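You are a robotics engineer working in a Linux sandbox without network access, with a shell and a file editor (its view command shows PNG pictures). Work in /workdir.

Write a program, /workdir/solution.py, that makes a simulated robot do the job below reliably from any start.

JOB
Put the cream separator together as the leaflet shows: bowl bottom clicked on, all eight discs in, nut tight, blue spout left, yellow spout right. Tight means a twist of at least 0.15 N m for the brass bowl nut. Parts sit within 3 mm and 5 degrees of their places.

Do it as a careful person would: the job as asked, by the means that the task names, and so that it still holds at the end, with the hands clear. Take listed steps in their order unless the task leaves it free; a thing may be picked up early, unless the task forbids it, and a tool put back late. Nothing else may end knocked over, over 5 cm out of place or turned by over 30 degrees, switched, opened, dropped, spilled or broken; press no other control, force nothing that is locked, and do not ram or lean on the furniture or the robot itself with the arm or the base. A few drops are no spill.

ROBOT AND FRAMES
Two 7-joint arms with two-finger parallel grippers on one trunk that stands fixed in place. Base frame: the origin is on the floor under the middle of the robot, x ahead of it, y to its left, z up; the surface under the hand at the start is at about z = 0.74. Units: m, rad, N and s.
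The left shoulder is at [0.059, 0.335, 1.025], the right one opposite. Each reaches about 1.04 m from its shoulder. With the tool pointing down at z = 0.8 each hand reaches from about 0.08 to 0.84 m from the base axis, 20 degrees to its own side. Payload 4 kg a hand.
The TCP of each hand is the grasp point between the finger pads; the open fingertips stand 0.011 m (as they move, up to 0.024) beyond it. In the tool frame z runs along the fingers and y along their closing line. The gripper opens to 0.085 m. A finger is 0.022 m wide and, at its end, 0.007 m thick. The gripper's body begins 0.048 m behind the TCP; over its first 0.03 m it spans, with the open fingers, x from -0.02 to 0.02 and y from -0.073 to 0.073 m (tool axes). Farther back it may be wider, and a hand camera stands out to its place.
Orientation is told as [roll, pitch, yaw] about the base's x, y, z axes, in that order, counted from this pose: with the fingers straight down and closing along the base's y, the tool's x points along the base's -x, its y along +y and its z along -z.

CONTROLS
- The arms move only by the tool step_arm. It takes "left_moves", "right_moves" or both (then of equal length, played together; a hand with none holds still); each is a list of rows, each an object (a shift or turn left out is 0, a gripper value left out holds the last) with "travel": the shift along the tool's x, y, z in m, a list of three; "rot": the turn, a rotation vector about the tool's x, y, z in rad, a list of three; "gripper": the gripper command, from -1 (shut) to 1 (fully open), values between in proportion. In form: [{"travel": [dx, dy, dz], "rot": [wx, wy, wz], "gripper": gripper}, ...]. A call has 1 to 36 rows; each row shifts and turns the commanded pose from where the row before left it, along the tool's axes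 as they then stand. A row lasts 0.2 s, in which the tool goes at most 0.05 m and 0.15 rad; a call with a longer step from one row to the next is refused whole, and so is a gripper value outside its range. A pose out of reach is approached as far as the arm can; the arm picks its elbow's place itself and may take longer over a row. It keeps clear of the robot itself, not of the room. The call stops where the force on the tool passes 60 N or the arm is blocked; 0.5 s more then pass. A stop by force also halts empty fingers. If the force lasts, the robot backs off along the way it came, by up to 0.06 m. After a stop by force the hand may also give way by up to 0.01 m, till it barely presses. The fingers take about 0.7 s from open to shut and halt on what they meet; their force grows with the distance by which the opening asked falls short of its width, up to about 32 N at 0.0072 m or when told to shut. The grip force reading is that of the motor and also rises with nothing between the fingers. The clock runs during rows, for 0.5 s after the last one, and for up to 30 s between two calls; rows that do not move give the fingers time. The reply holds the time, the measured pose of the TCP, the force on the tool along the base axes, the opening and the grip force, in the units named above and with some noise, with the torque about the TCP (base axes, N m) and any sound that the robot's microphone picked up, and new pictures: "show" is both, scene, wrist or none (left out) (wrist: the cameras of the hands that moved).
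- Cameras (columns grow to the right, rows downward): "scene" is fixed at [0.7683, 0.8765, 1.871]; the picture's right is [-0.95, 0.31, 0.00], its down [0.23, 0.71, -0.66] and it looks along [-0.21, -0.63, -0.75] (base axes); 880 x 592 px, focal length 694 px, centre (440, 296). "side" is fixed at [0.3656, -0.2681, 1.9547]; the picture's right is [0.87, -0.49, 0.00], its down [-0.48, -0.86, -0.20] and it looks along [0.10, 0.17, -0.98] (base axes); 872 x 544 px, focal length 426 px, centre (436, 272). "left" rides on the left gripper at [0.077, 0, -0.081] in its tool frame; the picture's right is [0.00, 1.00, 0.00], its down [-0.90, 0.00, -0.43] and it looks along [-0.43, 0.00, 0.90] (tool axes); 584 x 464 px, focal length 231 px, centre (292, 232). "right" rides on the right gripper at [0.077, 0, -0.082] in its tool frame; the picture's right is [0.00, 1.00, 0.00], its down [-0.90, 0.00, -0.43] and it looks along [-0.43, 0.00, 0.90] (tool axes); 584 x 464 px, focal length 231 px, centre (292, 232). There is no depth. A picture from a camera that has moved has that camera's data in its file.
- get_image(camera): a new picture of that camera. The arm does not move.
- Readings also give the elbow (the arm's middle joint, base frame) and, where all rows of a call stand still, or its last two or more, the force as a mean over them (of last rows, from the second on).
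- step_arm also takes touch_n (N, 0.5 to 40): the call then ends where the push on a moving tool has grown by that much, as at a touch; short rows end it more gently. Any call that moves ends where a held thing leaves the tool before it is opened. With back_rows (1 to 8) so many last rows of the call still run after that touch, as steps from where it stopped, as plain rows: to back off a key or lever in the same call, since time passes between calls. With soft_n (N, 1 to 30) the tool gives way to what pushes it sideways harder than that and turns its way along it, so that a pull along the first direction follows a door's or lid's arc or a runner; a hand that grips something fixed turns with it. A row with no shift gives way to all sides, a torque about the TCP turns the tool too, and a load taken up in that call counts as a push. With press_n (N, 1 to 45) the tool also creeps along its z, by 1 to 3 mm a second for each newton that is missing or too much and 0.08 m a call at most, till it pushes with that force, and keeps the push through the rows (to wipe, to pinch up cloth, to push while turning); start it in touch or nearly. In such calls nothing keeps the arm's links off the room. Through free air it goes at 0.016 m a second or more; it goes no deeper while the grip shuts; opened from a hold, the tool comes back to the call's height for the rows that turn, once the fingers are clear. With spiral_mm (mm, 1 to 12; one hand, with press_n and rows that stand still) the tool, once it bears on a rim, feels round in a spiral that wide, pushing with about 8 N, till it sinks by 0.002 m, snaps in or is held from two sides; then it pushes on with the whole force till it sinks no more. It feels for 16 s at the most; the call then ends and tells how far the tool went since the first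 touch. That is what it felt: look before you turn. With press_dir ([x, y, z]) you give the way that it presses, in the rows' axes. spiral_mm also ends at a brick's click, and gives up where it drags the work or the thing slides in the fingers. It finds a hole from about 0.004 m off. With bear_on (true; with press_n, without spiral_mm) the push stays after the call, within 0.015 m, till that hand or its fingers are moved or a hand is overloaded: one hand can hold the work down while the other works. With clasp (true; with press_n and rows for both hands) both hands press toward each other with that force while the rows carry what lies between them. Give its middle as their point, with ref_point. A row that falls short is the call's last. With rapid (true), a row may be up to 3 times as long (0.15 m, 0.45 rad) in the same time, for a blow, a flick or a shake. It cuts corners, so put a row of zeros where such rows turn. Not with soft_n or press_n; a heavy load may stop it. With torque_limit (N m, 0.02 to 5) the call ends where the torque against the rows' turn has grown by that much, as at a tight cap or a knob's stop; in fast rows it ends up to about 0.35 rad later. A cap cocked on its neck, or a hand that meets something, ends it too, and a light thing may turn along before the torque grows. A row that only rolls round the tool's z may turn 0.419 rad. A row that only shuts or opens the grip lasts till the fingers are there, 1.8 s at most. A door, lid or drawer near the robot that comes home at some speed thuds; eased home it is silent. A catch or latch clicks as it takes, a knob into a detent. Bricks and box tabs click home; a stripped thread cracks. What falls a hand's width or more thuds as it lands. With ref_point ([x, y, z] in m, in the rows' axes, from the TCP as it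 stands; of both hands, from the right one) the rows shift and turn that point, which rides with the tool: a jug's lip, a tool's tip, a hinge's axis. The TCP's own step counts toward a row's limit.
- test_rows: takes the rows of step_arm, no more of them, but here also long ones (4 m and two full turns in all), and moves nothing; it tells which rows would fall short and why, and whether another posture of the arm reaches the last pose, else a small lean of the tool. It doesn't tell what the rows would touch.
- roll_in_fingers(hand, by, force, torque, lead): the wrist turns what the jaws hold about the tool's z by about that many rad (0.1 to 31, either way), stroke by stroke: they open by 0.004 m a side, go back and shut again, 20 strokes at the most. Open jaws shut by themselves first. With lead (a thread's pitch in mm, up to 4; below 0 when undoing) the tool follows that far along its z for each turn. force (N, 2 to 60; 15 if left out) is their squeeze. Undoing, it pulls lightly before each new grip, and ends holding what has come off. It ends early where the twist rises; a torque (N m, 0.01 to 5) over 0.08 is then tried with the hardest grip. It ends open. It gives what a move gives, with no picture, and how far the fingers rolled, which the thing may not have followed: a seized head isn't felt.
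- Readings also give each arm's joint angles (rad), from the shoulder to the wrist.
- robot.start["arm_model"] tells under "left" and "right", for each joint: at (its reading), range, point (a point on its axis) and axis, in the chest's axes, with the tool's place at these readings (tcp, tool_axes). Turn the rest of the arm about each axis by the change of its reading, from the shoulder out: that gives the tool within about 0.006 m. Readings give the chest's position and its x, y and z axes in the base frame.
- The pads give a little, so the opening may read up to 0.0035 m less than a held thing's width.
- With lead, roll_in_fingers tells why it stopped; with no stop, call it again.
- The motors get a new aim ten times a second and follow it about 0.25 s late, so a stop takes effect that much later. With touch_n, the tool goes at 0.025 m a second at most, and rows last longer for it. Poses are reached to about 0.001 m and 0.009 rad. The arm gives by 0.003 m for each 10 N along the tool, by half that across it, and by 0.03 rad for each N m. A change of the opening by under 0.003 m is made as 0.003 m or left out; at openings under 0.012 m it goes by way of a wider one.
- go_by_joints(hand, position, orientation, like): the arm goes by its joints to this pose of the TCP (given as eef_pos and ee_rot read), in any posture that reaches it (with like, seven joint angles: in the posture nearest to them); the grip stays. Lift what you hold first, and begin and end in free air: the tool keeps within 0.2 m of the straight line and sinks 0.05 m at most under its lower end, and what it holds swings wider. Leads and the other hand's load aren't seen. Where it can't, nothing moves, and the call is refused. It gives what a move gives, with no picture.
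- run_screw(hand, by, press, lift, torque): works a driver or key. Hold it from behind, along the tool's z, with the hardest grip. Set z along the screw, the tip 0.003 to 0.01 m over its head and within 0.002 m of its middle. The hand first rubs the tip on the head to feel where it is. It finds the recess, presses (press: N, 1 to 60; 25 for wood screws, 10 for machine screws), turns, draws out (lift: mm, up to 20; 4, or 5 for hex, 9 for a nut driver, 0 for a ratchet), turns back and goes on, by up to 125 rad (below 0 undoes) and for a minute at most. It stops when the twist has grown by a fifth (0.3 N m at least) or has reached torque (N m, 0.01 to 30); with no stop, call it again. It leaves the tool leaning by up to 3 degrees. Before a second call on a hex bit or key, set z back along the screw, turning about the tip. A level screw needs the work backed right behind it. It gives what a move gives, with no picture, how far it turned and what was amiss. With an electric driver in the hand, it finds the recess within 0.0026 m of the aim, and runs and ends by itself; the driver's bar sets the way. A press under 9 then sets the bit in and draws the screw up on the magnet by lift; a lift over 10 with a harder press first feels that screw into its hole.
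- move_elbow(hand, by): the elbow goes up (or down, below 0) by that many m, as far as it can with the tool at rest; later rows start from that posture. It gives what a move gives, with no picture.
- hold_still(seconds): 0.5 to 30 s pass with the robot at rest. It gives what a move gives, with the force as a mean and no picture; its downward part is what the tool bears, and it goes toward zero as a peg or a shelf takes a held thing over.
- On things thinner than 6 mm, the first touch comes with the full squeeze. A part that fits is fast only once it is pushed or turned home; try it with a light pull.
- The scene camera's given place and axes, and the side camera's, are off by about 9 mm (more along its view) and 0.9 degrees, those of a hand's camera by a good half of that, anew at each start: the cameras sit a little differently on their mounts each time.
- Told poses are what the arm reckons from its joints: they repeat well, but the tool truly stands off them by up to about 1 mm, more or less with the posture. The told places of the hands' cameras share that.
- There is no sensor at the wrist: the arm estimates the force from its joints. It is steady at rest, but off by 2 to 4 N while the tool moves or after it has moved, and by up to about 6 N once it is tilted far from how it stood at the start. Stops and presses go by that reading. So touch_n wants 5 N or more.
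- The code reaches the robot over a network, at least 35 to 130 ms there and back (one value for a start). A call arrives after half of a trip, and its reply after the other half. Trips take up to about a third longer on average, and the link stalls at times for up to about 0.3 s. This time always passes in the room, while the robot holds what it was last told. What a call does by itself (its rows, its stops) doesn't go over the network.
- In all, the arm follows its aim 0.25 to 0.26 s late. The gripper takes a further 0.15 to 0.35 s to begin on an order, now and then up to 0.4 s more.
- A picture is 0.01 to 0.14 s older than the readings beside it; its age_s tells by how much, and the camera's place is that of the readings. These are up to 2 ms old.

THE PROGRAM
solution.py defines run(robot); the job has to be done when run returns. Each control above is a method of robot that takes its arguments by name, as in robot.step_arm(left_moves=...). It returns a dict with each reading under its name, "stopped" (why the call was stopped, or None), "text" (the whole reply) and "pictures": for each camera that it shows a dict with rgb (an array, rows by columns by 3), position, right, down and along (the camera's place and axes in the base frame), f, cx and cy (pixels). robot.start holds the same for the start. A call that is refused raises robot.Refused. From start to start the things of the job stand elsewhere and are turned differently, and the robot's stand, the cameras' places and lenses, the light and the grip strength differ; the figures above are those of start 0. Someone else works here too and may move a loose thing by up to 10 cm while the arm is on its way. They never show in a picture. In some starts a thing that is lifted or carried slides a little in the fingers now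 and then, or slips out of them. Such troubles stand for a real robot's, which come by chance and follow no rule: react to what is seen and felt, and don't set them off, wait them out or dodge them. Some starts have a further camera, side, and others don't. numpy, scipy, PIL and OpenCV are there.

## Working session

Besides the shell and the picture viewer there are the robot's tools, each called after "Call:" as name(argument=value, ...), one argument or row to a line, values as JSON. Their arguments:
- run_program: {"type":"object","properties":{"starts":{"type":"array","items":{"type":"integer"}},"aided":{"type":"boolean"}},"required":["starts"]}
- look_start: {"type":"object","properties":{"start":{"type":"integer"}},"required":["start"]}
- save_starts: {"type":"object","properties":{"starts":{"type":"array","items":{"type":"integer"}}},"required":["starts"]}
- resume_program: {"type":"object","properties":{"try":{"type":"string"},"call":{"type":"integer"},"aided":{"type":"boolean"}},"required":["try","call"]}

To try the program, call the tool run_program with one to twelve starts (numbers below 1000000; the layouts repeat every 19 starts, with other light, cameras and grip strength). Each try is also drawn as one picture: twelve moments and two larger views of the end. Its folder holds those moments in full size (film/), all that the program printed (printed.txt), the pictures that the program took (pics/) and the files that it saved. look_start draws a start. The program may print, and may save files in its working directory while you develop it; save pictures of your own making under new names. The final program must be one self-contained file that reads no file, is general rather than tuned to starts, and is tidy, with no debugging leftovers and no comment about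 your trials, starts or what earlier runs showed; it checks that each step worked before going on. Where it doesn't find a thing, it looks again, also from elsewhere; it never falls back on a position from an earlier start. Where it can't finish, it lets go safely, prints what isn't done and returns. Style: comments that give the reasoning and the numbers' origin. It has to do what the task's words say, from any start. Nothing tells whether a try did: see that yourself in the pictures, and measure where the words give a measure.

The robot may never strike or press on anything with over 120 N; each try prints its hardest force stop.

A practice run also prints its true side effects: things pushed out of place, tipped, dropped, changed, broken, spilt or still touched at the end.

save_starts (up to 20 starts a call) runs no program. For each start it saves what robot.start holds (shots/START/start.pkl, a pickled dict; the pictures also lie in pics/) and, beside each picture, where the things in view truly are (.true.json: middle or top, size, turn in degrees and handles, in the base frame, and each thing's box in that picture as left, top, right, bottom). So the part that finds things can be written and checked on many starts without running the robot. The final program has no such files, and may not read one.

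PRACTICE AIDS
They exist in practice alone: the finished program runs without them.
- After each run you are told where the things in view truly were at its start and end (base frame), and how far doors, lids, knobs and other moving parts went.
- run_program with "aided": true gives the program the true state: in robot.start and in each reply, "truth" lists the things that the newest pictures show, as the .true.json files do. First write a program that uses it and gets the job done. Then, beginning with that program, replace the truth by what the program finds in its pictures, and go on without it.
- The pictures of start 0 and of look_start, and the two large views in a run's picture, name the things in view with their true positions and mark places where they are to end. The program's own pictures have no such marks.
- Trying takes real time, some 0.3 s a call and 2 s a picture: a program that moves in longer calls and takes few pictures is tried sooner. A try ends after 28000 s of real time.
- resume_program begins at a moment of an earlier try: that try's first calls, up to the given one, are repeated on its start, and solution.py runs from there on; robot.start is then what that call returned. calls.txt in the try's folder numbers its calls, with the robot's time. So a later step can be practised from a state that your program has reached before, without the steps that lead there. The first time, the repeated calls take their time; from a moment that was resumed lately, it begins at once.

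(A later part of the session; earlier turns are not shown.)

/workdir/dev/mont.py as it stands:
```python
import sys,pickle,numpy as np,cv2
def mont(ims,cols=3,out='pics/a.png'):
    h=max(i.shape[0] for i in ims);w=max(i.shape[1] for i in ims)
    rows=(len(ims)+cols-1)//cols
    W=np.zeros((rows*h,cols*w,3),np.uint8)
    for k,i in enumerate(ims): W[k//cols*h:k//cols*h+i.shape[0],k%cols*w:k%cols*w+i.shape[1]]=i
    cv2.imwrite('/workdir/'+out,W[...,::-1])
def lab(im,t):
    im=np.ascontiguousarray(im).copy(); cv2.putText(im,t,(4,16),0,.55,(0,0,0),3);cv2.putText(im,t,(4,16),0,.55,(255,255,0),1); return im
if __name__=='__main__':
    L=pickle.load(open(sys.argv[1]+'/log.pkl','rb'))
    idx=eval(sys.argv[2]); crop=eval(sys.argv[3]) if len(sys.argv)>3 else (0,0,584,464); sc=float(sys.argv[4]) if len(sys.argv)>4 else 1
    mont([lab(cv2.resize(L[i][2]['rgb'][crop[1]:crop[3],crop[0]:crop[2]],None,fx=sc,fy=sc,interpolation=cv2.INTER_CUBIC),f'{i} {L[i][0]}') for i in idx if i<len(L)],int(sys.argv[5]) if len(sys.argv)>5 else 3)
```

```bash
cd /workdir && cat src/1_geometry.py src/2_shapes.py
```

```text
"""Put the cream separator together in the order of its leaflet.

The hand cameras find each part by laying the outlines of its measured shape over the pictures.
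A small planner picks the hand and the grip, by way of a stop on the table where no one grip
serves both ends. Every part is looked at before it is gripped, in the fingers, and in its seat.

Lengths are in m unless a table says mm. A pose is a 4 x 4 matrix; a part's frame has its origin
in the middle of its foot and z along its axis.
"""
from dataclasses import dataclass, replace
from functools import cached_property, lru_cache
from itertools import islice, product

import cv2
import numpy as np
from scipy.ndimage import maximum_filter
from scipy.spatial.transform import Rotation

TABLE = 0.74  # height of the table's top, from the job's description
MM = 0.001
DEG = np.pi / 180
UP = np.array([0.0, 0.0, 1.0])


class Trouble(Exception):
    """A step did not go as expected; the text says what was seen or felt."""


# ---------------------------------------------------------------------------------------------
# Poses
# ---------------------------------------------------------------------------------------------

def norm(v):
    return np.linalg.norm(v, axis=-1)


def unit(v):
    return v / np.maximum(norm(v)[..., None], 1e-12)


def wrap(angle):
    return (angle + np.pi) % (2 * np.pi) - np.pi


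def frame(axes=np.eye(3), origin=(0, 0, 0)):
    pose = np.zeros(np.broadcast_shapes(np.shape(axes)[:-2], np.shape(origin)[:-1]) + (4, 4))
    pose[..., :3, :3], pose[..., :3, 3], pose[..., 3, 3] = axes, origin, 1
    return pose


def shift(x=0.0, y=0.0, z=0.0):
    return frame(origin=np.stack(np.broadcast_arrays(x, y, z), -1))


def turn(rotation_vector):
    shape = np.shape(rotation_vector)[:-1]
    axes = Rotation.from_rotvec(np.reshape(rotation_vector, (-1, 3))).as_matrix()
    return frame(axes.reshape(shape + (3, 3)))


def spin(angle):
    return turn(np.multiply.outer(angle, UP))


def pitch(angle):
    return turn(np.multiply.outer(angle, [0.0, 1.0, 0.0]))


def inverse(pose):
    return np.linalg.inv(pose)


def place(pose):
    return pose[..., :3, 3]


def axis(pose):
    return pose[..., :3, 2]


def moved(pose, points):
    """The points (n by 3) of a frame as seen from outside it, for one pose or an array of them."""
    return points @ np.swapaxes(pose[..., :3, :3], -1, -2) + pose[..., None, :3, 3]


def rotation_vector(pose):
    return Rotation.from_matrix(pose[:3, :3]).as_rotvec()


def swing(a, b):
    """The rotation vector of the shortest turn from direction a to direction b."""
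    normal = np.cross(a, b)
    return unit(normal) * np.arctan2(norm(normal), a @ b)


def tilt(pose):
    return np.arccos(np.clip(pose[..., 2, 2], -1, 1))


def heading(pose):
    return np.arctan2(pose[1, 0], pose[0, 0])


def motion(step):
    """The pose for a shift (three numbers) and a rotation vector (three more)."""
    return frame(origin=step[..., :3]) @ turn(step[..., 3:])


def lattice(*ranges):
    """All combinations of the values, one to a row."""
    return np.stack(np.meshgrid(*ranges, indexing="ij"), -1).reshape(-1, len(ranges))


def spread(reach, step):
    """Values a step apart from -reach to reach, 0 among them."""
    count = int(round(reach / step))
    return np.arange(-count, count + 1) * step


# ---------------------------------------------------------------------------------------------
# Shapes
# ---------------------------------------------------------------------------------------------

class Turned:
    """A solid of revolution, given by the corners (radius, height; mm) of its section."""

    CELL, BORDER = 0.5 * MM, 80 * MM  # of the table of distances

    def __init__(self, corners, pose=np.eye(4)):
        self.pose = pose
        self.corners = np.array(corners) * MM
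        self.sides = np.roll(self.corners, -1, 0) - self.corners
        bends = (unit(self.sides) * unit(np.roll(self.sides, 1, 0))).sum(1)
        self.rims = self.corners[(self.corners[:, 0] > 0) & (bends < np.cos(25 * DEG))]
        size = np.round((self.corners.max(0) + [self.BORDER, 2 * self.BORDER]) / self.CELL).astype(int)
        outside = np.ones(size[::-1], np.uint8)
        outline = np.round((self.corners + [0, self.BORDER]) / self.CELL).astype(np.int32)
        cv2.fillPoly(outside, [outline], 0)
        self.distances = cv2.distanceTransform(outside, cv2.DIST_L2, 5) * self.CELL

    def distance(self, points):
        """How far the points are from the solid: 0 inside, and counted only up to BORDER."""
        rows = (points[..., 2] + self.BORDER) / self.CELL + 0.5
        columns = np.hypot(points[..., 0], points[..., 1]) / self.CELL + 0.5
        return self.distances[np.clip(rows, 0, self.distances.shape[0] - 1).astype(int),
                              np.clip(columns, 0, self.distances.shape[1] - 1).astype(int)]

    def skin(self, gap):
        """Points all over the surface, about a gap apart."""
        rings = [self.ring(*(corner + share * side), gap)[0]
                 for corner, side in zip(self.corners, self.sides) if corner[0] or side[0]
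                 for share in np.arange(0, 1, 1 / np.ceil(norm(side) / gap))]
        return np.concatenate(rings)

    @staticmethod
    def ring(radius, height, gap):
        angles = np.linspace(0, 2 * np.pi, int(2 * np.pi * radius / gap) + 3, endpoint=False)
        cos, sin, zero = np.cos(angles), np.sin(angles), np.zeros_like(angles)
        return np.c_[radius * cos, radius * sin, zero + height], np.c_[-sin, cos, zero]

    def lines(self, eye, gap):
        """Points and directions of the lines that an eye may see: the rims and the outlines."""
        found = [self.ring(radius, height, gap) for radius, height in self.rims]
        for (radius, height), (dr, dz) in zip(self.corners, self.sides):
            if abs(dz) < 4 * MM or not (radius or dr):
                continue
            # The outline of a cone runs where its normal is square to the line of sight.
            cosine = (radius + dr / dz * (eye[2] - height)) / max(np.hypot(*eye[:2]), 1e-6)
            if abs(cosine) >= 1:
                continue
            count = int(np.hypot(dr, dz) / gap) + 1
            shares = (np.arange(count)[:, None] + 0.5) / count
            for angle in np.arctan2(eye[1], eye[0]) + np.arccos(cosine) * np.array([-1, 1]):
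                outward = np.array([np.cos(angle), np.sin(angle), 0])
                along = dr * outward + dz * UP
                found.append((radius * outward + height * UP + shares * along,
                              np.tile(unit(along), (count, 1))))
        return [np.concatenate(each) for each in zip(*found)]

    def hides(self, points, eye):
        """Whether the solid lies between each point and the eye: a ray cuts each cone twice."""
        rays = unit(eye - points)
        (r0, z0), (dr, dz) = self.corners.T, self.sides.T
        start, ray = points[:, None], rays[:, None]
        offset, slope = dz * r0 + dr * (start[..., 2] - z0), dr * ray[..., 2]
        a = dz ** 2 * (ray[..., :2] ** 2).sum(-1) - slope ** 2
        b = dz ** 2 * (ray[..., :2] * start[..., :2]).sum(-1) - slope * offset
        c = dz ** 2 * (start[..., :2] ** 2).sum(-1) - offset ** 2
        root = np.sqrt(np.maximum(b * b - a * c, 0))
        hidden = np.zeros(len(points), bool)
        for far in (-b + root, -b - root):
            far = far / np.where(a == 0, 1e-30, a)
            cut = start + far[..., None] * ray
            r, z = np.hypot(cut[..., 0], cut[..., 1]) - r0, cut[..., 2] - z0
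            share = (r * dr + z * dz) / (dr ** 2 + dz ** 2)
            on_side = (abs(share - 0.5) < 0.5) & (np.hypot(r - share * dr, z - share * dz) < 1e-5)
            hidden |= (on_side & (far > 0.3 * MM) & (far < norm(eye - points)[:, None])).any(1)
        return hidden


class Block:
    """A box of a size (mm) round the origin of its pose."""

    def __init__(self, size, pose):
        self.pose = pose
        self.half = np.array(size) * MM / 2

    def distance(self, points):
        return norm(np.maximum(abs(points) - self.half, 0))

    def skin(self, gap):
        shares = lattice(*[np.linspace(-1, 1, int(2 * half / gap) + 2) for half in self.half])
        return shares[abs(shares).max(1) == 1] * self.half

    def lines(self, eye, gap):
        shares = lattice(*[np.linspace(-1, 1, int(2 * half / gap) + 2) for half in self.half])
        shares = shares[(abs(shares) == 1).sum(1) == 2]
        return shares * self.half, 1.0 * (abs(shares) < 1)

    def hides(self, points, eye):
        rays = eye - points + 1e-12
        ends = (np.array([-1, 1])[:, None, None] * (self.half - 0.1 * MM) - points) / rays
        return np.maximum(ends.min(0).max(1), 0) < np.minimum(ends.max(0).min(1), 1)


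@dataclass(eq=False)
class Kind:
    """A sort of thing on the table."""

    name: str
    paint: str
    solids: list
    count: int = 1
    span: float = 0  # degrees of turn about its own axis that have to be told apart

    def __post_init__(self):
        self.skin = np.concatenate([moved(s.pose, s.skin(7 * MM)) for s in self.solids])
        self.height = self.skin[:, 2].max()
        self.middle = UP * self.height / 2
        self.bound = norm(self.skin - self.middle).max()

    def rests(self):
        """The poses in which it may lie over the table's origin: upright, then on the long sides
        of its section's hull."""
        poses = [shift(z=TABLE)]
        if isinstance(self.solids[-1], Turned):
            half = self.solids[-1].corners
            hull = cv2.convexHull(np.vstack([half, half * [-1, 1]]).astype(np.float32))[:, 0]
            for corner, side in zip(hull, np.roll(hull, -1, 0) - hull):
                angle = np.arctan2(side[1], side[0]) % (2 * np.pi)
                pose = pitch(angle) @ shift(-corner[0], 0, -corner[1])
                if 0 < angle < 181 * DEG and norm(side) > 0.5 * self.bound \
                        and moved(pose, self.skin)[:, 2].min() > -MM:
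                    poses.append(shift(z=TABLE) @ pose)
        return [shift(*-moved(pose, self.middle[None])[0, :2]) @ pose for pose in poses]


def pipe(start, end):
    """The pipe of a spout, between two points (radius, height; mm) on the part's x side."""
    run = np.subtract(end, start)
    pose = shift(start[0] * MM, 0, start[1] * MM) @ pitch(np.arctan2(*run))
    return Turned([(0, 0), (8.3, 0), (8.3, norm(run)), (0, norm(run))], pose)


# The sections were measured in close pictures of the parts, to about half a millimetre.
BASE = Kind("base", "green", [Turned([
    (0, 0), (70, 0), (70, 7), (62, 7), (58, 56), (54, 60), (45, 60), (45, 63), (43, 66.5), (4, 66.5),
    (4, 96), (0, 96)])])
BOTTOM = Kind("bowl bottom", "steel", [Turned([
    (4.5, 0), (40, 0), (40, 14), (38, 14), (38, 8), (25, 8), (12, 30), (8, 30), (8, 110), (4.5, 110)])])
RING = Kind("rubber ring", "red", [Turned([(32, 0), (37, 0), (37, 5), (32, 5)])])
DISC = Kind("disc", "steel", [Turned([
    (29, 0), (31, 0), (16, 22), (12.8, 22), (12.8, 26), (8.5, 26), (8.5, 21), (15, 21)])], count=8)
TOP_DISC = Kind("top disc", "white", [Turned([
    (29, 0), (31, 0), (16, 22), (13, 22), (13, 36), (8.5, 36), (8.5, 21), (15, 21)])])
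HOOD = Kind("hood", "steel", [Turned([
    (35, 0), (37, 0), (37, 50), (17, 79), (17, 88), (8.5, 88), (8.5, 82), (15, 79), (35, 50)])])
NUT = Kind("nut", "yellow", [Turned([(8.5, 0), (14.7, 0), (14.7, 10), (8.5, 10)])])
BLUE = Kind("blue spout", "blue", [pipe((57, 82.5), (111.5, 72)), Turned([
    (46, 0), (49, 0), (49, 68), (58, 68), (58, 92), (55, 92), (55, 71), (30, 71), (30, 89), (27, 89),
    (27, 68), (46, 68)])], span=360)
YELLOW = Kind("yellow spout", "yellow", [pipe((57, 22), (111.5, 12.5)), Turned([
    (52, 0), (54.5, 0), (54.5, 6), (58, 6), (58, 32), (55, 32), (55, 9), (21, 19), (21, 16), (52, 6)])],
    span=360)
CHAMBER = Kind("float chamber", "white", [Turned([
    (52, 0), (54.5, 0), (54.5, 6), (58, 6), (58, 40), (55, 40), (55, 12), (28.5, 12), (28.5, 21.5),
    (26, 21.5), (26, 12), (3.5, 12), (3.5, 6), (52, 6)])])
FLOAT = Kind("float", "red", [Turned([(0, 0), (24.5, 0), (24.5, 10), (7.8, 11), (7.8, 20.5), (0, 20.5)])])
TANK = Kind("tank", "steel", [Turned([
    (52, 0), (54.5, 0), (54.5, 6), (58, 6), (68, 34), (69.5, 63.5), (71.5, 63.5), (71.5, 65.5),
    (67.5, 65.5), (66.5, 34), (56, 9), (11.5, 9), (11.5, 27), (6.5, 27), (6.5, 9), (0, 9), (0, 6),
    (52, 6)])])
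PLUG = Kind("plug", "black", [Turned([
    (0, 0), (4.5, 0), (5.8, 2), (5.8, 61.5), (10.8, 61.5), (10.8, 79.5), (0, 79.5)])])
STAND = Kind("wooden stand", "wood", [Block((57, 57, 26), shift(z=13 * MM))], span=90)
REST = Kind("wooden rest", "wood", [Block((8, 60, 10), shift(x * MM, 0, 5 * MM)) for x in (-25, 25)]
            + [Block((42, 8, 4), shift(z=2 * MM))], span=180)
LEAFLET = Kind("leaflet", "white", [Block((297, 420, 2), pitch(-58 * DEG) @ shift(148.5 * MM))],
               span=60)  # it faces the reader


@dataclass(eq=False)
class Thing:
    """One thing, and where it is believed to be."""

    kind: Kind
    pose: np.ndarray
    fitted: bool = False  # whether it sits in its place on the separator
    propped: bool = False  # whether it leans on something rather than rests on the table

    @property
    def lies(self):
        return 20 * DEG < tilt(self.pose) < 160 * DEG

    @property
    def aimed(self):
        """Whether a turn about the vertical changes how it looks."""
        return self.kind.span > 0 or self.lies

    @property
    def middle(self):
        return moved(self.pose, self.kind.middle[None])[0]

    @property
    def skin(self):
        return moved(self.pose, self.kind.skin)

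    def footprint(self):
        return cv2.convexHull(self.skin[:, :2].astype(np.float32))

    def overlaps(self, other):
        """Whether the two claim the same spot of the table. Things may lie on the wooden ones."""
        if (self.kind.paint == "wood") != (other.kind.paint == "wood"):
            return False
        if norm(self.middle - other.middle) > self.kind.bound + other.kind.bound:
            return False
        prints = [thing.footprint() / MM for thing in (self, other)]
        return cv2.intersectConvexConvex(*prints)[0] > 0.35 * min(map(cv2.contourArea, prints))

    def solids(self):
        return [(solid, self.pose @ solid.pose) for solid in self.kind.solids]

    def distance(self, points):
        return np.min([solid.distance(moved(inverse(pose), points))
                       for solid, pose in self.solids()], 0)

    def hides(self, points, eye):
        hidden = np.zeros(len(points), bool)
        rays = unit(eye - points)
        near = norm(np.cross(self.middle - points, rays)) < self.kind.bound
        for solid, pose in self.solids() if near.any() else ():
            local = moved(inverse(pose), np.vstack([points[near], eye]))
            hidden[near] |= solid.hides(local[:-1], local[-1])
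        return hidden

    def lines(self, eye, gap):
        """Points and directions along the thing's edges and outlines, hidden ones among them."""
        found = []
        for solid, pose in self.solids():
            points, directions = solid.lines(moved(inverse(pose), eye[None])[0], gap)
            found.append((moved(pose, points), directions @ pose[:3, :3].T))
        return [np.concatenate(each) for each in zip(*found)]
```

```bash
cd /workdir && cat src/3_vision.py src/4_search.py
```

```text
# ---------------------------------------------------------------------------------------------
# Seeing
# ---------------------------------------------------------------------------------------------

FEW = 20  # points added to each count, which discounts the fit of what is barely in view


def finger_reach(opening):
    """How far the fingertips stand beyond the TCP. They swing on links 57 mm long."""
    return (24.3 - 57.15) * MM + np.sqrt((57.15 * MM) ** 2 - (opening / 2 - 5 * MM) ** 2)


def finger_pieces(opening):
    """The convex pieces of the gripper: half their width along x, and their section in y and z."""
    gap, tip = opening / 2 / MM, finger_reach(opening) / MM
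    pad = [(gap, tip), (gap + 7, tip), (gap + 13, tip - 38), (gap, tip - 38)]
    heel = [(gap + 2, tip - 38), (gap + 14, tip - 36), (gap + 31, tip - 47), (gap + 29, tip - 56),
            (gap + 2, tip - 48)]
    inner_link = [(gap + 2, tip - 43), (gap + 12, tip - 39), (20, -72), (7, -72)]
    outer_link = [(gap + 32, tip - 48), (gap + 20, tip - 48), (30, -72), (gap / 2 + 50, -72)]
    palm = [(0, -60), (25, -60), (38, -72), (0, -72)]
    return [(half * MM, np.array(section) * [side * MM, MM]) for side in (-1, 1) for half, section
            in ((11, pad), (14, heel), (20, inner_link), (14, outer_link), (27, palm))]


def ramp(value, none, full):
    return np.clip((value - none) / (full - none), 0, 1)


def paints(red, blue, light):
    """How well colours fit each paint, from 0 to 1.

    The arguments are the logarithms of red to green, blue to green and brightness, less the same
    of the brown table top; that takes out the camera's cast and the light. The ramps lie between
    the ranges that were measured on the things and on the top.
    """
    grey = ramp(blue - red, 0.1, 0.22) * ramp(red, -0.45, -0.3)
    return {"table": ramp(np.hypot(red, blue), 0.12, 0.07) * ramp(abs(light), 0.9, 0.6),
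            "steel": grey * ramp(light, -1.1, -0.7),
            "white": grey * ramp(light, 0.1, 0.55),
            "red": ramp(red, 0.12, 0.3) * ramp(blue, -0.5, -0.3),
            "blue": ramp(blue, 0.3, 0.45) * ramp(red, -0.25, -0.4),
            "yellow": ramp(blue, -0.1, -0.25) * ramp(red, 0.25, 0.12),
            "green": ramp(red, -0.3, -0.5) * ramp(blue, 0.3, 0.15),
            "wood": ramp(light, 0.3, 0.55) * ramp(blue, 0.12, 0.04) * ramp(red, 0.15, 0.05),
            "black": grey * ramp(light, -0.2, -0.55)}


class View:
    """A picture of a hand's camera, made ready for finding things."""

    def __init__(self, picture, hand):
        axes = np.c_[picture["right"], picture["down"], picture["along"]]
        self.told = frame(Rotation.from_matrix(axes).as_matrix(), picture["position"])
        if hand.camera is None:
            hand.camera = inverse(hand.measured) @ self.told
        self.hand, self.tool, self.opening = hand, self.told @ inverse(hand.camera), hand.opening
        self.focal = picture["f"]
        self.centre = np.array([picture["cx"], picture["cy"]]) - 0.5  # counted in pixels' middles
        self.size = np.array(picture["rgb"].shape[1::-1])

        self.image = cv2.GaussianBlur(picture["rgb"].astype(np.float32), (0, 0), 0.7)
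        slopes = [cv2.Sobel(self.image, cv2.CV_32F, *way, scale=1 / 8) for way in ((1, 0), (0, 1))]
        gradient = slopes[0] + 1j * slopes[1]
        # The doubled angle of each edge, with a length near 1 where it is distinct.
        self.sharp = ((gradient ** 2).sum(2) / ((abs(gradient) ** 2).sum(2) + 6 ** 2)).astype(np.complex64)
        pair = cv2.GaussianBlur(self.sharp.view(np.float32).reshape(*self.sharp.shape, 2), (0, 0), 2)
        self.soft = pair.view(np.complex64)[..., 0]

        self.mask_fingers()

    @cached_property
    def paints(self):
        """For each paint, how well each pixel fits it."""
        logs = np.log(np.dstack([self.image, self.image.mean(2)]) + 6)
        tones = np.dstack([logs[..., 0] - logs[..., 1], logs[..., 2] - logs[..., 1], logs[..., 3]])
        # In front of the robot, most of what is seen is the table's top.
        pixels, _ = self.project(lattice(np.arange(0.42, 0.75, 0.01), spread(0.5, 0.01), [TABLE]))
        pixels = pixels[self.read(self.free, pixels)]
        if self.hand.brown is None or len(pixels) > 300:
            self.hand.brown = np.median(self.read(tones, pixels), 0)
        tones -= self.hand.brown
        # Its sheen changes slowly over the picture, so each pixel is set against the top near it.
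        top = np.float32(self.free & (abs(tones) < (0.1, 0.1, 0.5)).all(2))[..., None]
        sums = cv2.blur(np.dstack([tones * top, top]), (121, 121))
        tones -= sums[..., :3] / (sums[..., 3:] + 0.03)
        return {name: fit.astype(np.float16) for name, fit in paints(*np.moveaxis(tones, 2, 0)).items()}

    def mask_fingers(self):
        """Mark as free what shows the room rather than the gripper or the picture's border."""
        covered = np.zeros(self.sharp.shape, np.uint8)
        for half, section in finger_pieces(self.opening):
            corners = np.array([(x, y, z) for x in (-half, half) for y, z in section])
            pixels, _ = self.project(moved(self.tool, corners))
            cv2.fillConvexPoly(covered, cv2.convexHull(pixels.round().astype(np.int32)), 1)
        self.free = np.cumsum(cv2.dilate(covered, np.ones((7, 7))), 0) == 0  # the hand rises from below
        self.free[[0, 1, -2, -1]] = self.free[:, [0, 1, -2, -1]] = False

    @property
    def pose(self):
        return self.told @ self.hand.mount

    @property
    def eye(self):
        return place(self.pose)

    def project(self, points):
        local = (points - self.eye) @ self.pose[:3, :3]
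        depth = np.maximum(local[..., 2], 5 * MM)
        return local[..., :2] / depth[..., None] * self.focal + self.centre, depth

    def read(self, image, pixels):
        index = np.clip(pixels + 0.5, 0, self.size - 1).astype(int)
        return image[index[..., 1], index[..., 0]]

    def lines(self, thing, others=(), gap=4):
        """The thing's visible lines, a point every so many pixels: (points, normals in the picture)."""
        eye = self.eye
        points, directions = thing.lines(eye, gap * norm(thing.middle - eye) / self.focal)
        keep = self.read(self.free, self.project(points)[0])
        for each in (thing, *others):
            keep[keep] = ~each.hides(points[keep], eye)
        points, directions = points[keep], directions[keep]
        along = unit(self.project(points + 0.1 * MM * directions)[0] - self.project(points)[0])
        return points, along[:, ::-1] * [1, -1]

    def agreement(self, pixels, normals, soft=False):
        """For each point, 1 on a distinct edge that runs its way, -1 across one, 0 on none."""
        doubled = np.conj((normals @ [1, 1j]) ** 2).astype(np.complex64)
        return (self.read(self.soft if soft else self.sharp, pixels) * doubled).real

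    def slide(self, points, normals, reach):
        """As edges(), but all points move as one: no line can then be taken for its neighbour."""
        slides = lattice(spread(reach, 1), spread(reach, 1))
        scores = self.agreement(self.project(points)[0] + slides[:, None], normals).sum(1)
        distinct = scores.max() > 0.35 * (len(points) + FEW)
        return normals @ slides[scores.argmax()], np.full(len(points), float(distinct))

    def edges(self, points, normals, reach):
        """How far along each normal (pixels) the nearest distinct edge lies, and its weight."""
        steps = spread(reach + 1, 0.25)
        pixels = (self.project(points)[0][:, None] + steps[:, None] * normals[:, None]).astype(np.float32)
        samples = cv2.remap(self.image, pixels, None, cv2.INTER_CUBIC)
        slope, steps = norm(samples[:, 4:] - samples[:, :-4]), steps[3:-3]
        before, here, after = slope[:, :-2], slope[:, 1:-1], slope[:, 2:]
        merit = (here >= before) * (here > after) * here / (here + 20) * np.exp(-(steps / reach) ** 2)
        best = np.arange(len(points)), merit.argmax(1)
        bend = np.minimum(before[best] - 2 * here[best] + after[best], -1e-6)
        offset = steps[best[1]] + np.clip(0.125 * (before[best] - after[best]) / bend, -0.25, 0.25)
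        return offset, (merit[best] > 0) * here[best] ** 2 / (here[best] ** 2 + 15 ** 2)


def adjust(things, views, freedom, others=(), reaches=(3, 2, 1.5, 1.5), about=None, hand=None):
    """Move the things till their lines lie on the edges in the views (Gauss-Newton).

    freedom says how far a thing may be off, along and about the x, y and z of the frame "about";
    without one, those of the base, at the thing's middle. reaches tell for each round how many
    pixels away an edge is sought. With a hand, the mount of its camera is found too.
    """
    spreads = np.r_[np.tile(freedom, len(things)), [4 * MM] * 3, [0.6 * DEG] * 3] + 1e-9
    if hand is None:
        spreads[-6:] = 1e-9
    total = np.zeros(len(spreads))
    pivots = [frame(origin=thing.middle) if about is None else about for thing in things]
    for reach in reaches:
        matrix, vector = np.diag(spreads ** -2), -total / spreads ** 2
        for (number, thing), view in product(enumerate(things), views):
            points, normals = view.lines(thing, [o for o in others if o is not thing])
            if len(points) < 8:
                continue
            offsets, weights = (view.slide if reach > 3 else view.edges)(points, normals, reach)
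            weights = weights / (1 + (offsets / (0.35 * reach)) ** 2)
            pixels, depths = view.project(points)
            axes, pivot = view.pose[:3, :3], pivots[number]
            sway = (normals * (pixels - view.centre)).sum(1)
            slopes = np.c_[normals * view.focal, -sway] / depths[:, None] @ axes.T
            rows = np.c_[slopes @ pivot[:3, :3], np.cross(points - place(pivot), slopes) @ pivot[:3, :3],
                         -slopes @ axes, -np.cross(points - view.eye, slopes) @ axes]
            index = np.r_[6 * number:6 * number + 6, -6:0]
            matrix[np.ix_(index, index)] += rows.T @ (rows * weights[:, None])
            vector[index] += rows.T @ (weights * offsets)
        step = spreads * np.linalg.solve(matrix * np.outer(spreads, spreads), vector * spreads)
        total += step
        for thing, pivot, own in zip(things, pivots, step.reshape(-1, 6)):
            thing.pose = pivot @ motion(own) @ inverse(pivot) @ thing.pose
        if hand is not None:
            hand.mount = hand.mount @ motion(step[-6:])


# ---------------------------------------------------------------------------------------------
# Finding
# ---------------------------------------------------------------------------------------------

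def match(thing, views, others, motions=np.eye(4)[None], soft=False):
    """Try the thing in each of the motions, leave it where it fits best, and tell how well.

    The fit is about 0.7 for a thing where it is, and under 0.4 where it is not.
    """
    total, count = np.zeros(len(motions)), FEW
    for view in views:
        points, normals = view.lines(thing, others, gap=max(4, thing.kind.bound / (12 * MM)))
        total += view.agreement(view.project(moved(motions, points))[0], normals, soft).sum(1)
        count += len(points)
    thing.pose = motions[total.argmax()] @ thing.pose
    return total.max() / count


def slides(thing, reach, step):
    """Motions over the table, with turns where they show."""
    x, y, arc = lattice(spread(reach, step), spread(reach, step), spread(reach * thing.aimed, step)).T
    return shift(x, y) @ shift(*thing.middle) @ spin(arc / thing.kind.bound) @ shift(*-thing.middle)


def fit_of(thing, views, others):
    """How well the thing fits where it is. A spout is first turned to where its pipe is seen,
    which is too small a share of the whole to be found with it; without the pipe it doesn't fit."""
    if thing.kind.span < 360:
        return match(thing, views, others)
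    kind, fits = replace(thing.kind, solids=thing.kind.solids[:1]), []
    for pose in thing.pose @ spin(np.arange(0, 360, 6) * DEG):
        alone, turns = Thing(kind, pose), pose @ spin(spread(3, 1) * DEG) @ inverse(pose)
        fits.append((match(alone, views, [replace(thing, pose=pose), *others], turns), alone.pose))
    fit, pose = max(fits, key=lambda pair: pair[0])
    if fit < 0.25:
        return fit
    thing.pose = pose
    return match(thing, views, others)


def settle(thing, views, others):
    """Fit the thing flat on the table, or propped on something where several views show that.
    Tell how well it fits."""
    spin_freedom, others = 5 * DEG * thing.aimed, [other for other in others if other is not thing]
    adjust([thing], views, [3 * MM, 3 * MM, 0, 0, 0, spin_freedom], others)
    if len(views) > 1:
        free = replace(thing, propped=True)
        adjust([free], views, [3 * MM, 3 * MM, 5 * MM, 8 * DEG, 8 * DEG, spin_freedom], others, (3, 3, 2, 1.5))
        better = match(free, views, others) > match(thing, views, others) + 0.03
        if thing.propped or (better and (free.skin - thing.skin)[:, 2].max() > 3.5 * MM):
            thing.pose, thing.propped = free.pose, True
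    return fit_of(thing, views, others)


def best_views(thing, views, count=5):
    """The views that show the most of the thing, and the largest."""
    def worth(view):
        pixels, depths = view.project(thing.skin[::5])
        return np.mean(view.read(view.free, pixels)) ** 2 / norm(thing.middle - view.eye)

    return [view for view in sorted(views, key=worth, reverse=True)[:count] if worth(view) > 0]


class Colours:
    """The paints that the views agree on in the space over the table, cell by cell."""

    CELL = 6 * MM

    def __init__(self, views):
        # The space spans what the arms reach, up to the top of the highest part.
        ranges = [np.arange(*span, self.CELL) for span in ((0, 0.115), (0.1, 1.15), (-0.9, 0.9))]
        cells = lattice(*ranges)[:, [1, 2, 0]] + TABLE * UP
        self.shape = [len(each) for each in ranges]
        self.floor = cells.reshape(*self.shape, 3)[0]
        self.sights, self.weight, self.maps = [], 1e-6, {}
        for view in views:
            pixels, depths = view.project(cells)
            weight = (view.read(view.free, pixels) / norm(cells - view.eye) ** 2).astype(np.float32)
            self.sights.append((view, pixels[weight > 0].astype(np.float32), weight))
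            self.weight = self.weight + weight

    def paint(self, name):
        if name not in self.maps:
            total = np.zeros_like(self.weight)
            for view, pixels, weight in self.sights:
                total[weight > 0] += view.read(view.paints[name], pixels) * weight[weight > 0]
            self.maps[name] = (total / self.weight).reshape(self.shape)
        return self.maps[name]

    def table(self):
        """The corners of the table's top: the rectangle round the largest brown patch."""
        brown = cv2.morphologyEx(np.uint8(self.paint("table")[0] > 0.6), cv2.MORPH_OPEN, np.ones((3, 3)))
        _, labels, sizes, _ = cv2.connectedComponentsWithStats(brown)
        patch = self.floor[labels == 1 + sizes[1:, cv2.CC_STAT_AREA].argmax(), :2]
        return cv2.boxPoints(cv2.minAreaRect(patch.astype(np.float32)))

    def vote(self, kind, pose):
        """For each spot, how much of the kind's paint lies on it there, with bare table round it."""
        paint = self.paint(kind.paint)
        cells = np.round((moved(pose, kind.skin) - TABLE * UP) / self.CELL).astype(int)
        cells = cells[cells[:, 2] < len(paint)]
        size = abs(cells[:, :2]).max() + 4
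        covered = np.zeros((2 * size + 1, 2 * size + 1), np.uint8)
        covered[cells[:, 0] + size, cells[:, 1] + size] = 1
        halo = np.float32(cv2.dilate(covered, np.ones((7, 7))) - cv2.dilate(covered, np.ones((3, 3))))
        sample = np.random.default_rng(0).permutation(cells)[:150]
        on = sum(np.roll(paint[max(z, 0)], (-x, -y), (0, 1)) for x, y, z in sample) / len(sample)
        return on * (0.2 + cv2.filter2D(self.paint("table")[0], -1, halo / halo.sum()))

    def guesses(self, kind, rest, table):
        """The poses on the table that the colours speak for, the likeliest first."""
        span = 360 if Thing(kind, rest).lies else kind.span
        poses = spin(spread(span / 2, 10) * DEG) @ rest
        votes = np.array([self.vote(kind, pose) for pose in poses])
        best = votes.max(0)
        peaks = np.argwhere((best == maximum_filter(best, 7)) & (best > 0.08))
        peaks = sorted(map(tuple, peaks), key=lambda cell: -best[cell])
        return [shift(*self.floor[cell][:2]) @ poses[votes[:, cell[0], cell[1]].argmax()]
                for cell in peaks if inside(table, self.floor[cell]) > -20 * MM]


def inside(outline, point):
    """How far the point lies inside the outline; below 0 outside."""
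    return cv2.pointPolygonTest(outline, (float(point[0]), float(point[1])), True)


def find(wanted, views, known, table):
    """Search the views for the wanted kinds beside the known things; strike those found off the list.

    The colours give guesses and the edges judge them. Each round takes the best ones, which
    leaves fewer false guesses for the next. Things that lie are looked for last.
    """
    colours, found = Colours(views) if wanted else None, []
    for rests, least, tries in ((slice(1), 0.55, 4), (slice(1), 0.5, 8), (slice(None), 0.42, 12)):
        scored = []
        for kind in dict.fromkeys(wanted):
            for rest in kind.rests()[rests]:
                guesses = (Thing(kind, pose) for pose in colours.guesses(kind, rest, table))
                guesses = (guess for guess in guesses if not any(map(guess.overlaps, known + found)))
                for guess in islice(guesses, tries + 2 * wanted.count(kind)):
                    seen, step = best_views(guess, views), max(3 * MM, kind.bound / 40)
                    for reach in (5 * step, 3 * step):
                        match(guess, seen[:3], known + found, slides(guess, reach, step), soft=True)
                    scored.append((match(guess, seen, known + found, slides(guess, step, step / 3)), guess))
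        for score, guess in sorted(scored, key=lambda pair: -pair[0]):
            if score > least and guess.kind in wanted and not any(map(guess.overlaps, known + found)):
                wanted.remove(guess.kind)
                found.append(guess)
    return found
```

```bash
cd /workdir && cat dev/wrap.py dev/rv.py dev/an.sh dev/build.sh; ls runs | tail -12; ls runs/020_start34; nproc; free -g
```

```text
# ===== dev wrapper =====
import pickle, time, traceback, sys
np.set_printoptions(precision=1, suppress=True, linewidth=200)
_LOGF = open('dev.txt', 'w'); _T0 = time.time(); _V = []; _J = []
def D(*a): print('[%d|%d]' % (_J[0].hands[0].readings.get('t', 0), time.time() - _T0), *a, file=_LOGF, flush=True)
def desc(p):
    l, f = lean_and_facing(p); return '(%.3f,%.3f,%.3f f%d l%d)' % (*place(p), f / DEG, norm(l) / DEG)
_NAMES = {'rubber ring': RING, 'top disc': TOP_DISC, 'separator disc': DISC, 'hood': HOOD, 'blue': BLUE, 'yellow': YELLOW, 'chamber': CHAMBER, 'red float': FLOAT, 'tank': TANK, 'nut': NUT, 'plug': PLUG, 'bottom': BOTTOM}
_TR = [[]]
def terr(th):
    best = None
    for t in _TR[0]:
        k = next((k for n, k in _NAMES.items() if n in t['name']), None)
        if k is th.kind and 'centre' in t:
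            c = moved(th.pose, (th.kind.middle + [.0275 * (k.span > 0), 0, 0])[None])[0]; e = c - t['centre']
            if best is None or norm(e) < norm(best[0]): best = e, t
    return 'no truth' if best is None else 'err %s tilt %.1f/%s' % (best[0] / MM, tilt(th.pose) / DEG, best[1].get('tilt'))
_look = Hand.look
def look(self):
    r = self.robot.get_image(camera=self.side); _TR[0] = r.get('truth', []); p = r['pictures'][self.side]
    v = View(p, self); v.n = len(_V)
    _V.append(dict(side=self.side, picture=dict(p, rgb=cv2.imencode('.png', p['rgb'])[1]), st={k: x for k, x in self.readings.items() if k.startswith(self.side)}, truth=_TR[0], by=sys._getframe(1).f_code.co_name + '<' + sys._getframe(2).f_code.co_name,
                   things=[(t.kind.name, t.pose.copy(), t.fitted, t is self.load) for t in (_J[0].scene.things if _J[0].scene else [])], mount=self.mount, camera=self.camera, brown=self.brown))
    return v
Hand.look = look
def hook(cls, name, after):
    f = getattr(cls, name)
    def g(self, *a, **k):
        r = f(self, *a, **k)
        try: after(self, r, *a, **k)
        except Exception as e: D('hook error', name, repr(e))
        return r
    setattr(cls, name, g)
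_match = match; _M = [0]
def match(*a, **k):
    _M[0] = _match(*a, **k); _M[1:] = [a[0].pose.copy()]; return _M[0]
def fitnow(th, v): return '%.2f v%d' % (_match(replace(th), [v], _J[0].scene.but(th)), v.n)
hook(Job, 'take_stock', lambda s, r, v: D('survey', [(place(h.mount) / MM, rotation_vector(h.mount) / DEG * 10) for h in s.hands], 'missing', [t.kind.name for t in s.missing], 'propped', [t.kind.name for t in s.scene.things if t.propped], 'base', place(s.scene.fitted()[0].pose) / MM, 'n', len(s.scene.things)))
hook(Job, 'choose', lambda s, r, th, st, holder=None: D('  held' if holder else th.kind.name.upper(), r.hand.side, 'c%.1f' % r.cost, desc(r.start), desc(r.end), 'seat' if r.final else 'STOP'))
hook(Job, 'inspect', lambda s, r, h, th, like: D('  inspect v%d' % (len(_V) - 1), terr(th)))
hook(Job, 'find_in_fingers', lambda s, r, h, v: D('  fingers', fitnow(h.load, v), terr(h.load), 'op %.1f' % (h.opening / MM)))
_fh = Job.find_host
def fh(s, v, st):
    b = place(s.scene.fitted()[0].pose).copy(); _fh(s, v, st); a = place(s.scene.fitted()[0].pose); D('  host %.2f' % _M[0], 'moved', (a - b)[:2] / MM, 'at', a[:2] / MM)
Job.find_host = fh
def off(h): return (place(h.load.pose) - place(_J[0].scene.seat(_J[0].to_do[0], 0))) / MM if h.load else ''
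hook(Job, 'lower', lambda s, r, h, *a: D('  lower', 'TOUCH' if r else '', off(h), h.reading('wrist_force')))
hook(Job, 'feel_in', lambda s, r, h, *a: D('  SPIRAL', off(h), h.readings['stopped'] and h.readings['stopped'][:70]))
Job.report = lambda s, th, seen, fit, views: D('  check%d %.2f v%d' % (len(views), fit, len(_V) - 1), 'off', (seen.middle - th.middle) / MM, 'tilt %.1f' % (tilt(seen.pose) / DEG), 'turn %d' % (wrap(heading(seen.pose) - heading(th.pose)) / DEG) * int(th.aimed), 'seat', terr(th))
hook(Job, 'search', lambda s, r: D('  FOUND', [(t.kind.name, t.middle / MM, round(tilt(t.pose) / DEG), t.propped) for t in s.scene.things[-1:]]))
hook(Job, 'click', lambda s, r, *a: D('  click'))
def why(s, g):
    poses = s.path(g); poses = poses[np.unique(np.linspace(0, len(poses) - 1, 37).round().astype(int))]
    try: return s.robot.test_rows(**{s.side + '_moves': rows_between(poses)})['text'].replace('\n', ' ')[:170]
    except Exception as e: return repr(e)[:150]
hook(Hand, 'can_follow', lambda s, r, g: r or D('  CANNOT', s.side, desc(g[0]), desc(g[-1]), why(s, g)))
def noted(s, r, reply, aim=None):
    x = [l[:150] for l in reply['text'].split('\n') if l.startswith(('heard', 'fingers rolled')) or ('stopped' in l and 'as was asked' not in l and 'sank' not in l)]
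    if x: D('    ', x)
hook(Hand, 'note', noted)
_print = print
def print(*a, **k):
    _print(*a, **k)
    if 'file' not in k: D('!!', *a)
_glide = Hand.glide; _E = []
def glide(s, *g, **k):
    d = norm(place(g[-1]) - place(s.pose)); r = _glide(s, *g, **k); e = inverse(g[-1]) @ s.pose
    if not r: _E.append((d / MM, norm(place(e)) / MM, norm(rotation_vector(e)) / DEG))
    return r
Hand.glide = glide
_init = Job.__init__
def init(s, robot): _init(s, robot); _J.append(s)
Job.__init__ = init
_run = run
def run(robot):
    try: _run(robot)
    except BaseException: D(traceback.format_exc()); _print(traceback.format_exc()[-150:])
    finally:
        for r in _V: r['mount'] = next(h.mount for h in _J[0].hands if h.side == r['side'])
        pickle.dump(_V, open('views.pkl', 'wb')); pickle.dump(_E, open('errs.pkl', 'wb'))
"""views of real-solution runs"""
import sys,pickle,glob,time,numpy as np
sys.path.insert(0,'/workdir/dev')
from mont import mont,lab
for f in sorted(glob.glob('/workdir/src/[1-7]_*.py')): exec(compile(open(f).read(),f,'exec'))
np.set_printoptions(precision=1,suppress=True,linewidth=200)
KINDS={k.name:k for k in list(globals().values()) if isinstance(k,Kind)}
class Run:
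    def __init__(s,run):
        s.dir=glob.glob(f'/workdir/runs/{run}')[0]; s.L=pickle.load(open(s.dir+'/views.pkl','rb'))
        s.hands={}
        for side in ('left','right'):
            h=s.hands[side]=Hand(None,{},side); last=[r for r in s.L if r['side']==side]
            if last: h.mount=last[-1]['mount']; h.camera=last[-1]['camera']
    def rgb(s,n): return cv2.imdecode(s.L[n]['picture']['rgb'],1)
    def view(s,n):
        r=s.L[n]; h=s.hands[r['side']]; h.readings=r['st']; h.brown=h.brown
        v=View(dict(r['picture'],rgb=s.rgb(n)),h); v.rgb=s.rgb(n); v.n=n; return v
    def things(s,n):
        out=[]
        for name,pose,fitted,held in s.L[n]['things']:
            t=Thing(KINDS[name],pose.copy(),fitted); t.held=held; out.append(t)
        return out
def over(v,things,sc=2,crop=None,others=None,mask=False,gap=4):
    im=v.rgb.copy()
    if mask: im[~v.free]=(im[~v.free]*.6+[0,80,0]).astype(np.uint8)
    im=cv2.resize(im,None,fx=sc,fy=sc,interpolation=cv2.INTER_CUBIC)
    for t in things:
        P,n=v.lines(t,[o for o in (others or things) if o is not t],gap)
        for x,y in ((v.project(P)[0]+.5)*sc-.5).round().astype(int): im[max(y-(sc>2),0):y+1,max(x-(sc>2),0):x+1]=(255,0,255)
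    if crop is not None: im=im[int(max(crop[1],0)*sc):int(crop[3]*sc),int(max(crop[0],0)*sc):int(crop[2]*sc)]
    return im
def zoom(v,t,size=420,others=None,k=1.05,draw=True):
    u,d=v.project(t.middle); r=min(t.kind.bound*v.focal/d*k,290); sc=size/(2*r)
    return over(v,([t] if draw is True else draw or []),sc,(u[0]-r,u[1]-r,u[0]+r,u[1]+r),others)[:size,:size]
def sheet(ims,cols,path='/tmp/o.png',names=None):
    H=max(i.shape[0] for i in ims); W=max(i.shape[1] for i in ims); rows=-(-len(ims)//cols)
    out=np.zeros((rows*H,cols*W,3),np.uint8)
    for n,i in enumerate(ims):
        y,x=n//cols*H,n%cols*W; out[y:y+i.shape[0],x:x+i.shape[1]]=i
        if names: cv2.putText(out,str(names[n]),(x+3,y+14),0,.45,(255,255,0),1,cv2.LINE_AA)
    cv2.imwrite(path,out[...,::-1])
#!/bin/sh
# anomalies of runs: an.sh 020 [width]
for d in /workdir/runs/$1*; do echo "== $(basename $d) $(grep '^\[' $d/dev.txt | tail -1 | cut -d' ' -f1)"
awk '/^\[[0-9|]*\] [A-Z]/{cur=$2 $3} /!!|CANNOT|SPIRAL|STOP|FOUND|heard|Error|hook error|stopped:/ && !/heard: snap|torque asked/{ $1=$1; print cur ": " $0}' $d/dev.txt | uniq -f2 | cut -c1-${2:-190} | head -${3:-14}; done
#!/bin/sh
# usage: build.sh [dev [extra.py]]
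cd /workdir
cat src/[1-9]_*.py > solution.py
if [ "$1" = dev ]; then cat dev/wrap.py $2 >> solution.py; fi
python3 -m py_compile solution.py && rm -rf __pycache__
019_start33
019_start34
019_start35
019_start36
019_start37
019_start38
020_start33
020_start34
020_start35
020_start36
020_start37
020_start38
calls.txt
dev.txt
errs.pkl
film
film.png
pics
printed.txt
solution.py
views.pkl
2
               total        used        free      shared  buff/cache   available
Mem:               3           0           3           0           0           3
Swap:              0           0           0
```

```bash
cd /workdir && cut -c1-170 runs/020_start34/dev.txt | sed -n 1,75p
```

```text
[63|98] survey [(array([-4. ,  1.4, -7.6]), array([ 2.1, -0.6, -0.5])), (array([2.2, 1.5, 6.7]), array([-4.1, -0.8, -4.9]))] missing [] propped ['leaflet'] base [538.3 -3
[63|110] BOWL BOTTOM right c3.4 (0.659,0.088,0.777 f-34 l34) (0.542,-0.045,0.866 f105 l89) seat
[86|114]   inspect v14 no truth
[96|125]   fingers 0.50 v15 no truth op 15.5
[96|126]   held right c2.4 (0.660,0.086,0.811 f-34 l34) (0.516,-0.018,0.867 f-31 l101) seat
[103|137]   fingers 0.46 v16 no truth op 15.5
[103|137]   host 0.46 moved [0. 0.] at [538.3 -30.4]
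[107|143]   lower TOUCH [ 0.  -0.4 93.3] [0.1 1.6 2.8]
[108|144]   lower TOUCH [-0.  -0.2 93.2] [ 0.6 -0.1  2.4]
[114|152]   SPIRAL [-2.9  0.1 85.4] stopped in row 2 (right hand): it sank and bears again, or is held fro
[115|154]   lower TOUCH [-2.8  0.1 85.4] [0.6 0.9 2.1]
[130|176]   SPIRAL [ 3.5 -4.  79.4] stopped in row 2 (right hand): it sank and bears again, or is held fro
[131|177]   lower TOUCH [ 3.5 -3.9 79.2] [0.2 0.8 0.6]
[136|183]   SPIRAL [ 5.  -4.7 70.2] stopped in row 2 (right hand): it sank and bears again, or is held fro
[149|195]   host 0.61 moved [-0.3  0.9] at [538.  -29.5]
[160|208]      ['heard: snap']
[163|210]   click
[164|212]   check1 0.61 v18 off [ 0.1 -0.3 -0.8] tilt 0.3  seat no truth
[167|215]   check2 0.63 v19 off [-0.  -0.  -1.3] tilt 0.1  seat no truth
[167|216] RUBBER RING left c0.7 (0.624,0.344,0.766 f0 l45) (0.507,-0.047,0.844 f-45 l45) seat
[171|220]   inspect v20 err [0.1 0.4 0.5] tilt 0.0/0
[182|231]   fingers 0.77 v21 err [ 0.5  1.3 -1.6] tilt 2.0/2 op 4.0
[182|231]   held left c0.6 (0.624,0.344,0.801 f0 l45) (0.508,-0.048,0.844 f-45 l46) seat
[186|237]   fingers 0.73 v22 err [ 0.6  0.3 -1.4] tilt 0.7/2 op 4.0
[186|237]   host 0.73 moved [0. 0.] at [538.  -29.5]
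[195|248]   lower  [-0.5  0.6 78.6] [0.4 1.8 5. ]
[201|255]   check1 0.79 v23 off [-1.3  1.   1.8] tilt 0.1  seat err [ 2.  -1.5 -4.5] tilt 0.0/7
[205|259]   check2 0.75 v24 off [ 0.5 -0.  -1.1] tilt 2.4  seat err [ 2.  -1.5 -4.5] tilt 0.0/7
[205|260] DISC left c0.4 (0.456,0.083,0.786 f-59 l0) (0.538,-0.030,0.872 f-59 l0) seat
[210|264]   inspect v25 err [0.1 0.5 0. ] tilt 0.0/0
[220|274]   fingers 0.72 v26 err [ 0.4  0.5 -0.1] tilt 0.8/0 op 23.9
[220|275]   held left c0.4 (0.456,0.084,0.821 f-60 l0) (0.537,-0.029,0.872 f-60 l0) seat
[224|279]   fingers 0.67 v27 err [ 0.4  0.3 -0.6] tilt 0.4/1 op 23.9
[224|279]   host 0.73 moved [-0.2  0.2] at [537.8 -29.3]
[234|296]   lower  [ 0.8 -0.7 85.9] [-3.5  1.6  0.4]
[240|301]   check1 0.58 v28 off [-0.  -0.5 -1. ] tilt 0.8  seat err [0.8 0.7 0. ] tilt 0.0/0
[243|305]   check2 0.64 v29 off [ 0.  -0.6 -0.6] tilt 0.4  seat err [0.8 0.7 0. ] tilt 0.0/0
[243|306] DISC left c0.4 (0.360,0.035,0.786 f-30 l0) (0.538,-0.029,0.872 f-59 l0) seat
[246|309]   inspect v30 err [ 0.   0.1 -0. ] tilt 0.0/0
[255|317] !! disc: the fingers didn't shut on the disc
[256|319] DISC left c0.4 (0.360,0.035,0.786 f-30 l0) (0.538,-0.029,0.872 f-59 l0) seat
[264|327] !! disc: not where it was: disc
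[275|337]   FOUND [('disc', array([355.9, 101.2, 753. ]), 0, False)]
[275|338] DISC left c0.4 (0.457,0.174,0.786 f0 l0) (0.538,-0.029,0.872 f-59 l0) seat
[280|342]   inspect v36 err [ 0.4  0.7 -0. ] tilt 0.0/0
[293|352]   fingers 0.68 v37 err [-0.1 -0.  -0.2] tilt 0.6/0 op 25.7
[293|352]   held left c0.4 (0.456,0.175,0.821 f0 l0) (0.538,-0.029,0.873 f-60 l0) seat
[294|354]      ['stopped in row 5 (left hand): the held thing left the tool; the commanded pose is now the measured one']
[294|354] !! disc: stopped in row 5 (left hand): the held thing left the tool; the commanded pose is now the measured one
[306|366]   FOUND [('disc', array([488.8, 140.7, 754.2]), 6, True)]
[306|366] DISC left c0.4 (0.489,0.137,0.787 f0 l5) (0.538,-0.029,0.872 f-59 l0) seat
[318|374] !! disc: not where it was: disc
[328|381]   FOUND [('disc', array([489. , 142.4, 753. ]), 0, False)]
[328|382] DISC left c0.4 (0.489,0.142,0.786 f0 l0) (0.538,-0.029,0.872 f-59 l0) seat
[332|384]   inspect v45 no truth
[332|385] DISC left c0.4 (0.494,0.143,0.786 f0 l0) (0.538,-0.029,0.872 f-59 l0) seat
[341|391] !! disc: not where it was: disc
[351|398]   FOUND [('disc', array([489.2, 143.2, 753. ]), 0, False)]
[351|399] DISC left c0.4 (0.489,0.143,0.786 f0 l0) (0.538,-0.029,0.872 f-59 l0) seat
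[355|402]   inspect v51 no truth
[355|403] DISC left c0.4 (0.495,0.143,0.786 f0 l0) (0.538,-0.029,0.872 f-59 l0) seat
[364|411] !! disc: not where it was: disc
[364|411] !! Gave up: the disc wouldn't go in. Not done: disc, disc, disc, disc, disc, disc, disc, top disc, hood, nut, blue spout, yellow spout, float chamber, float, ta
```

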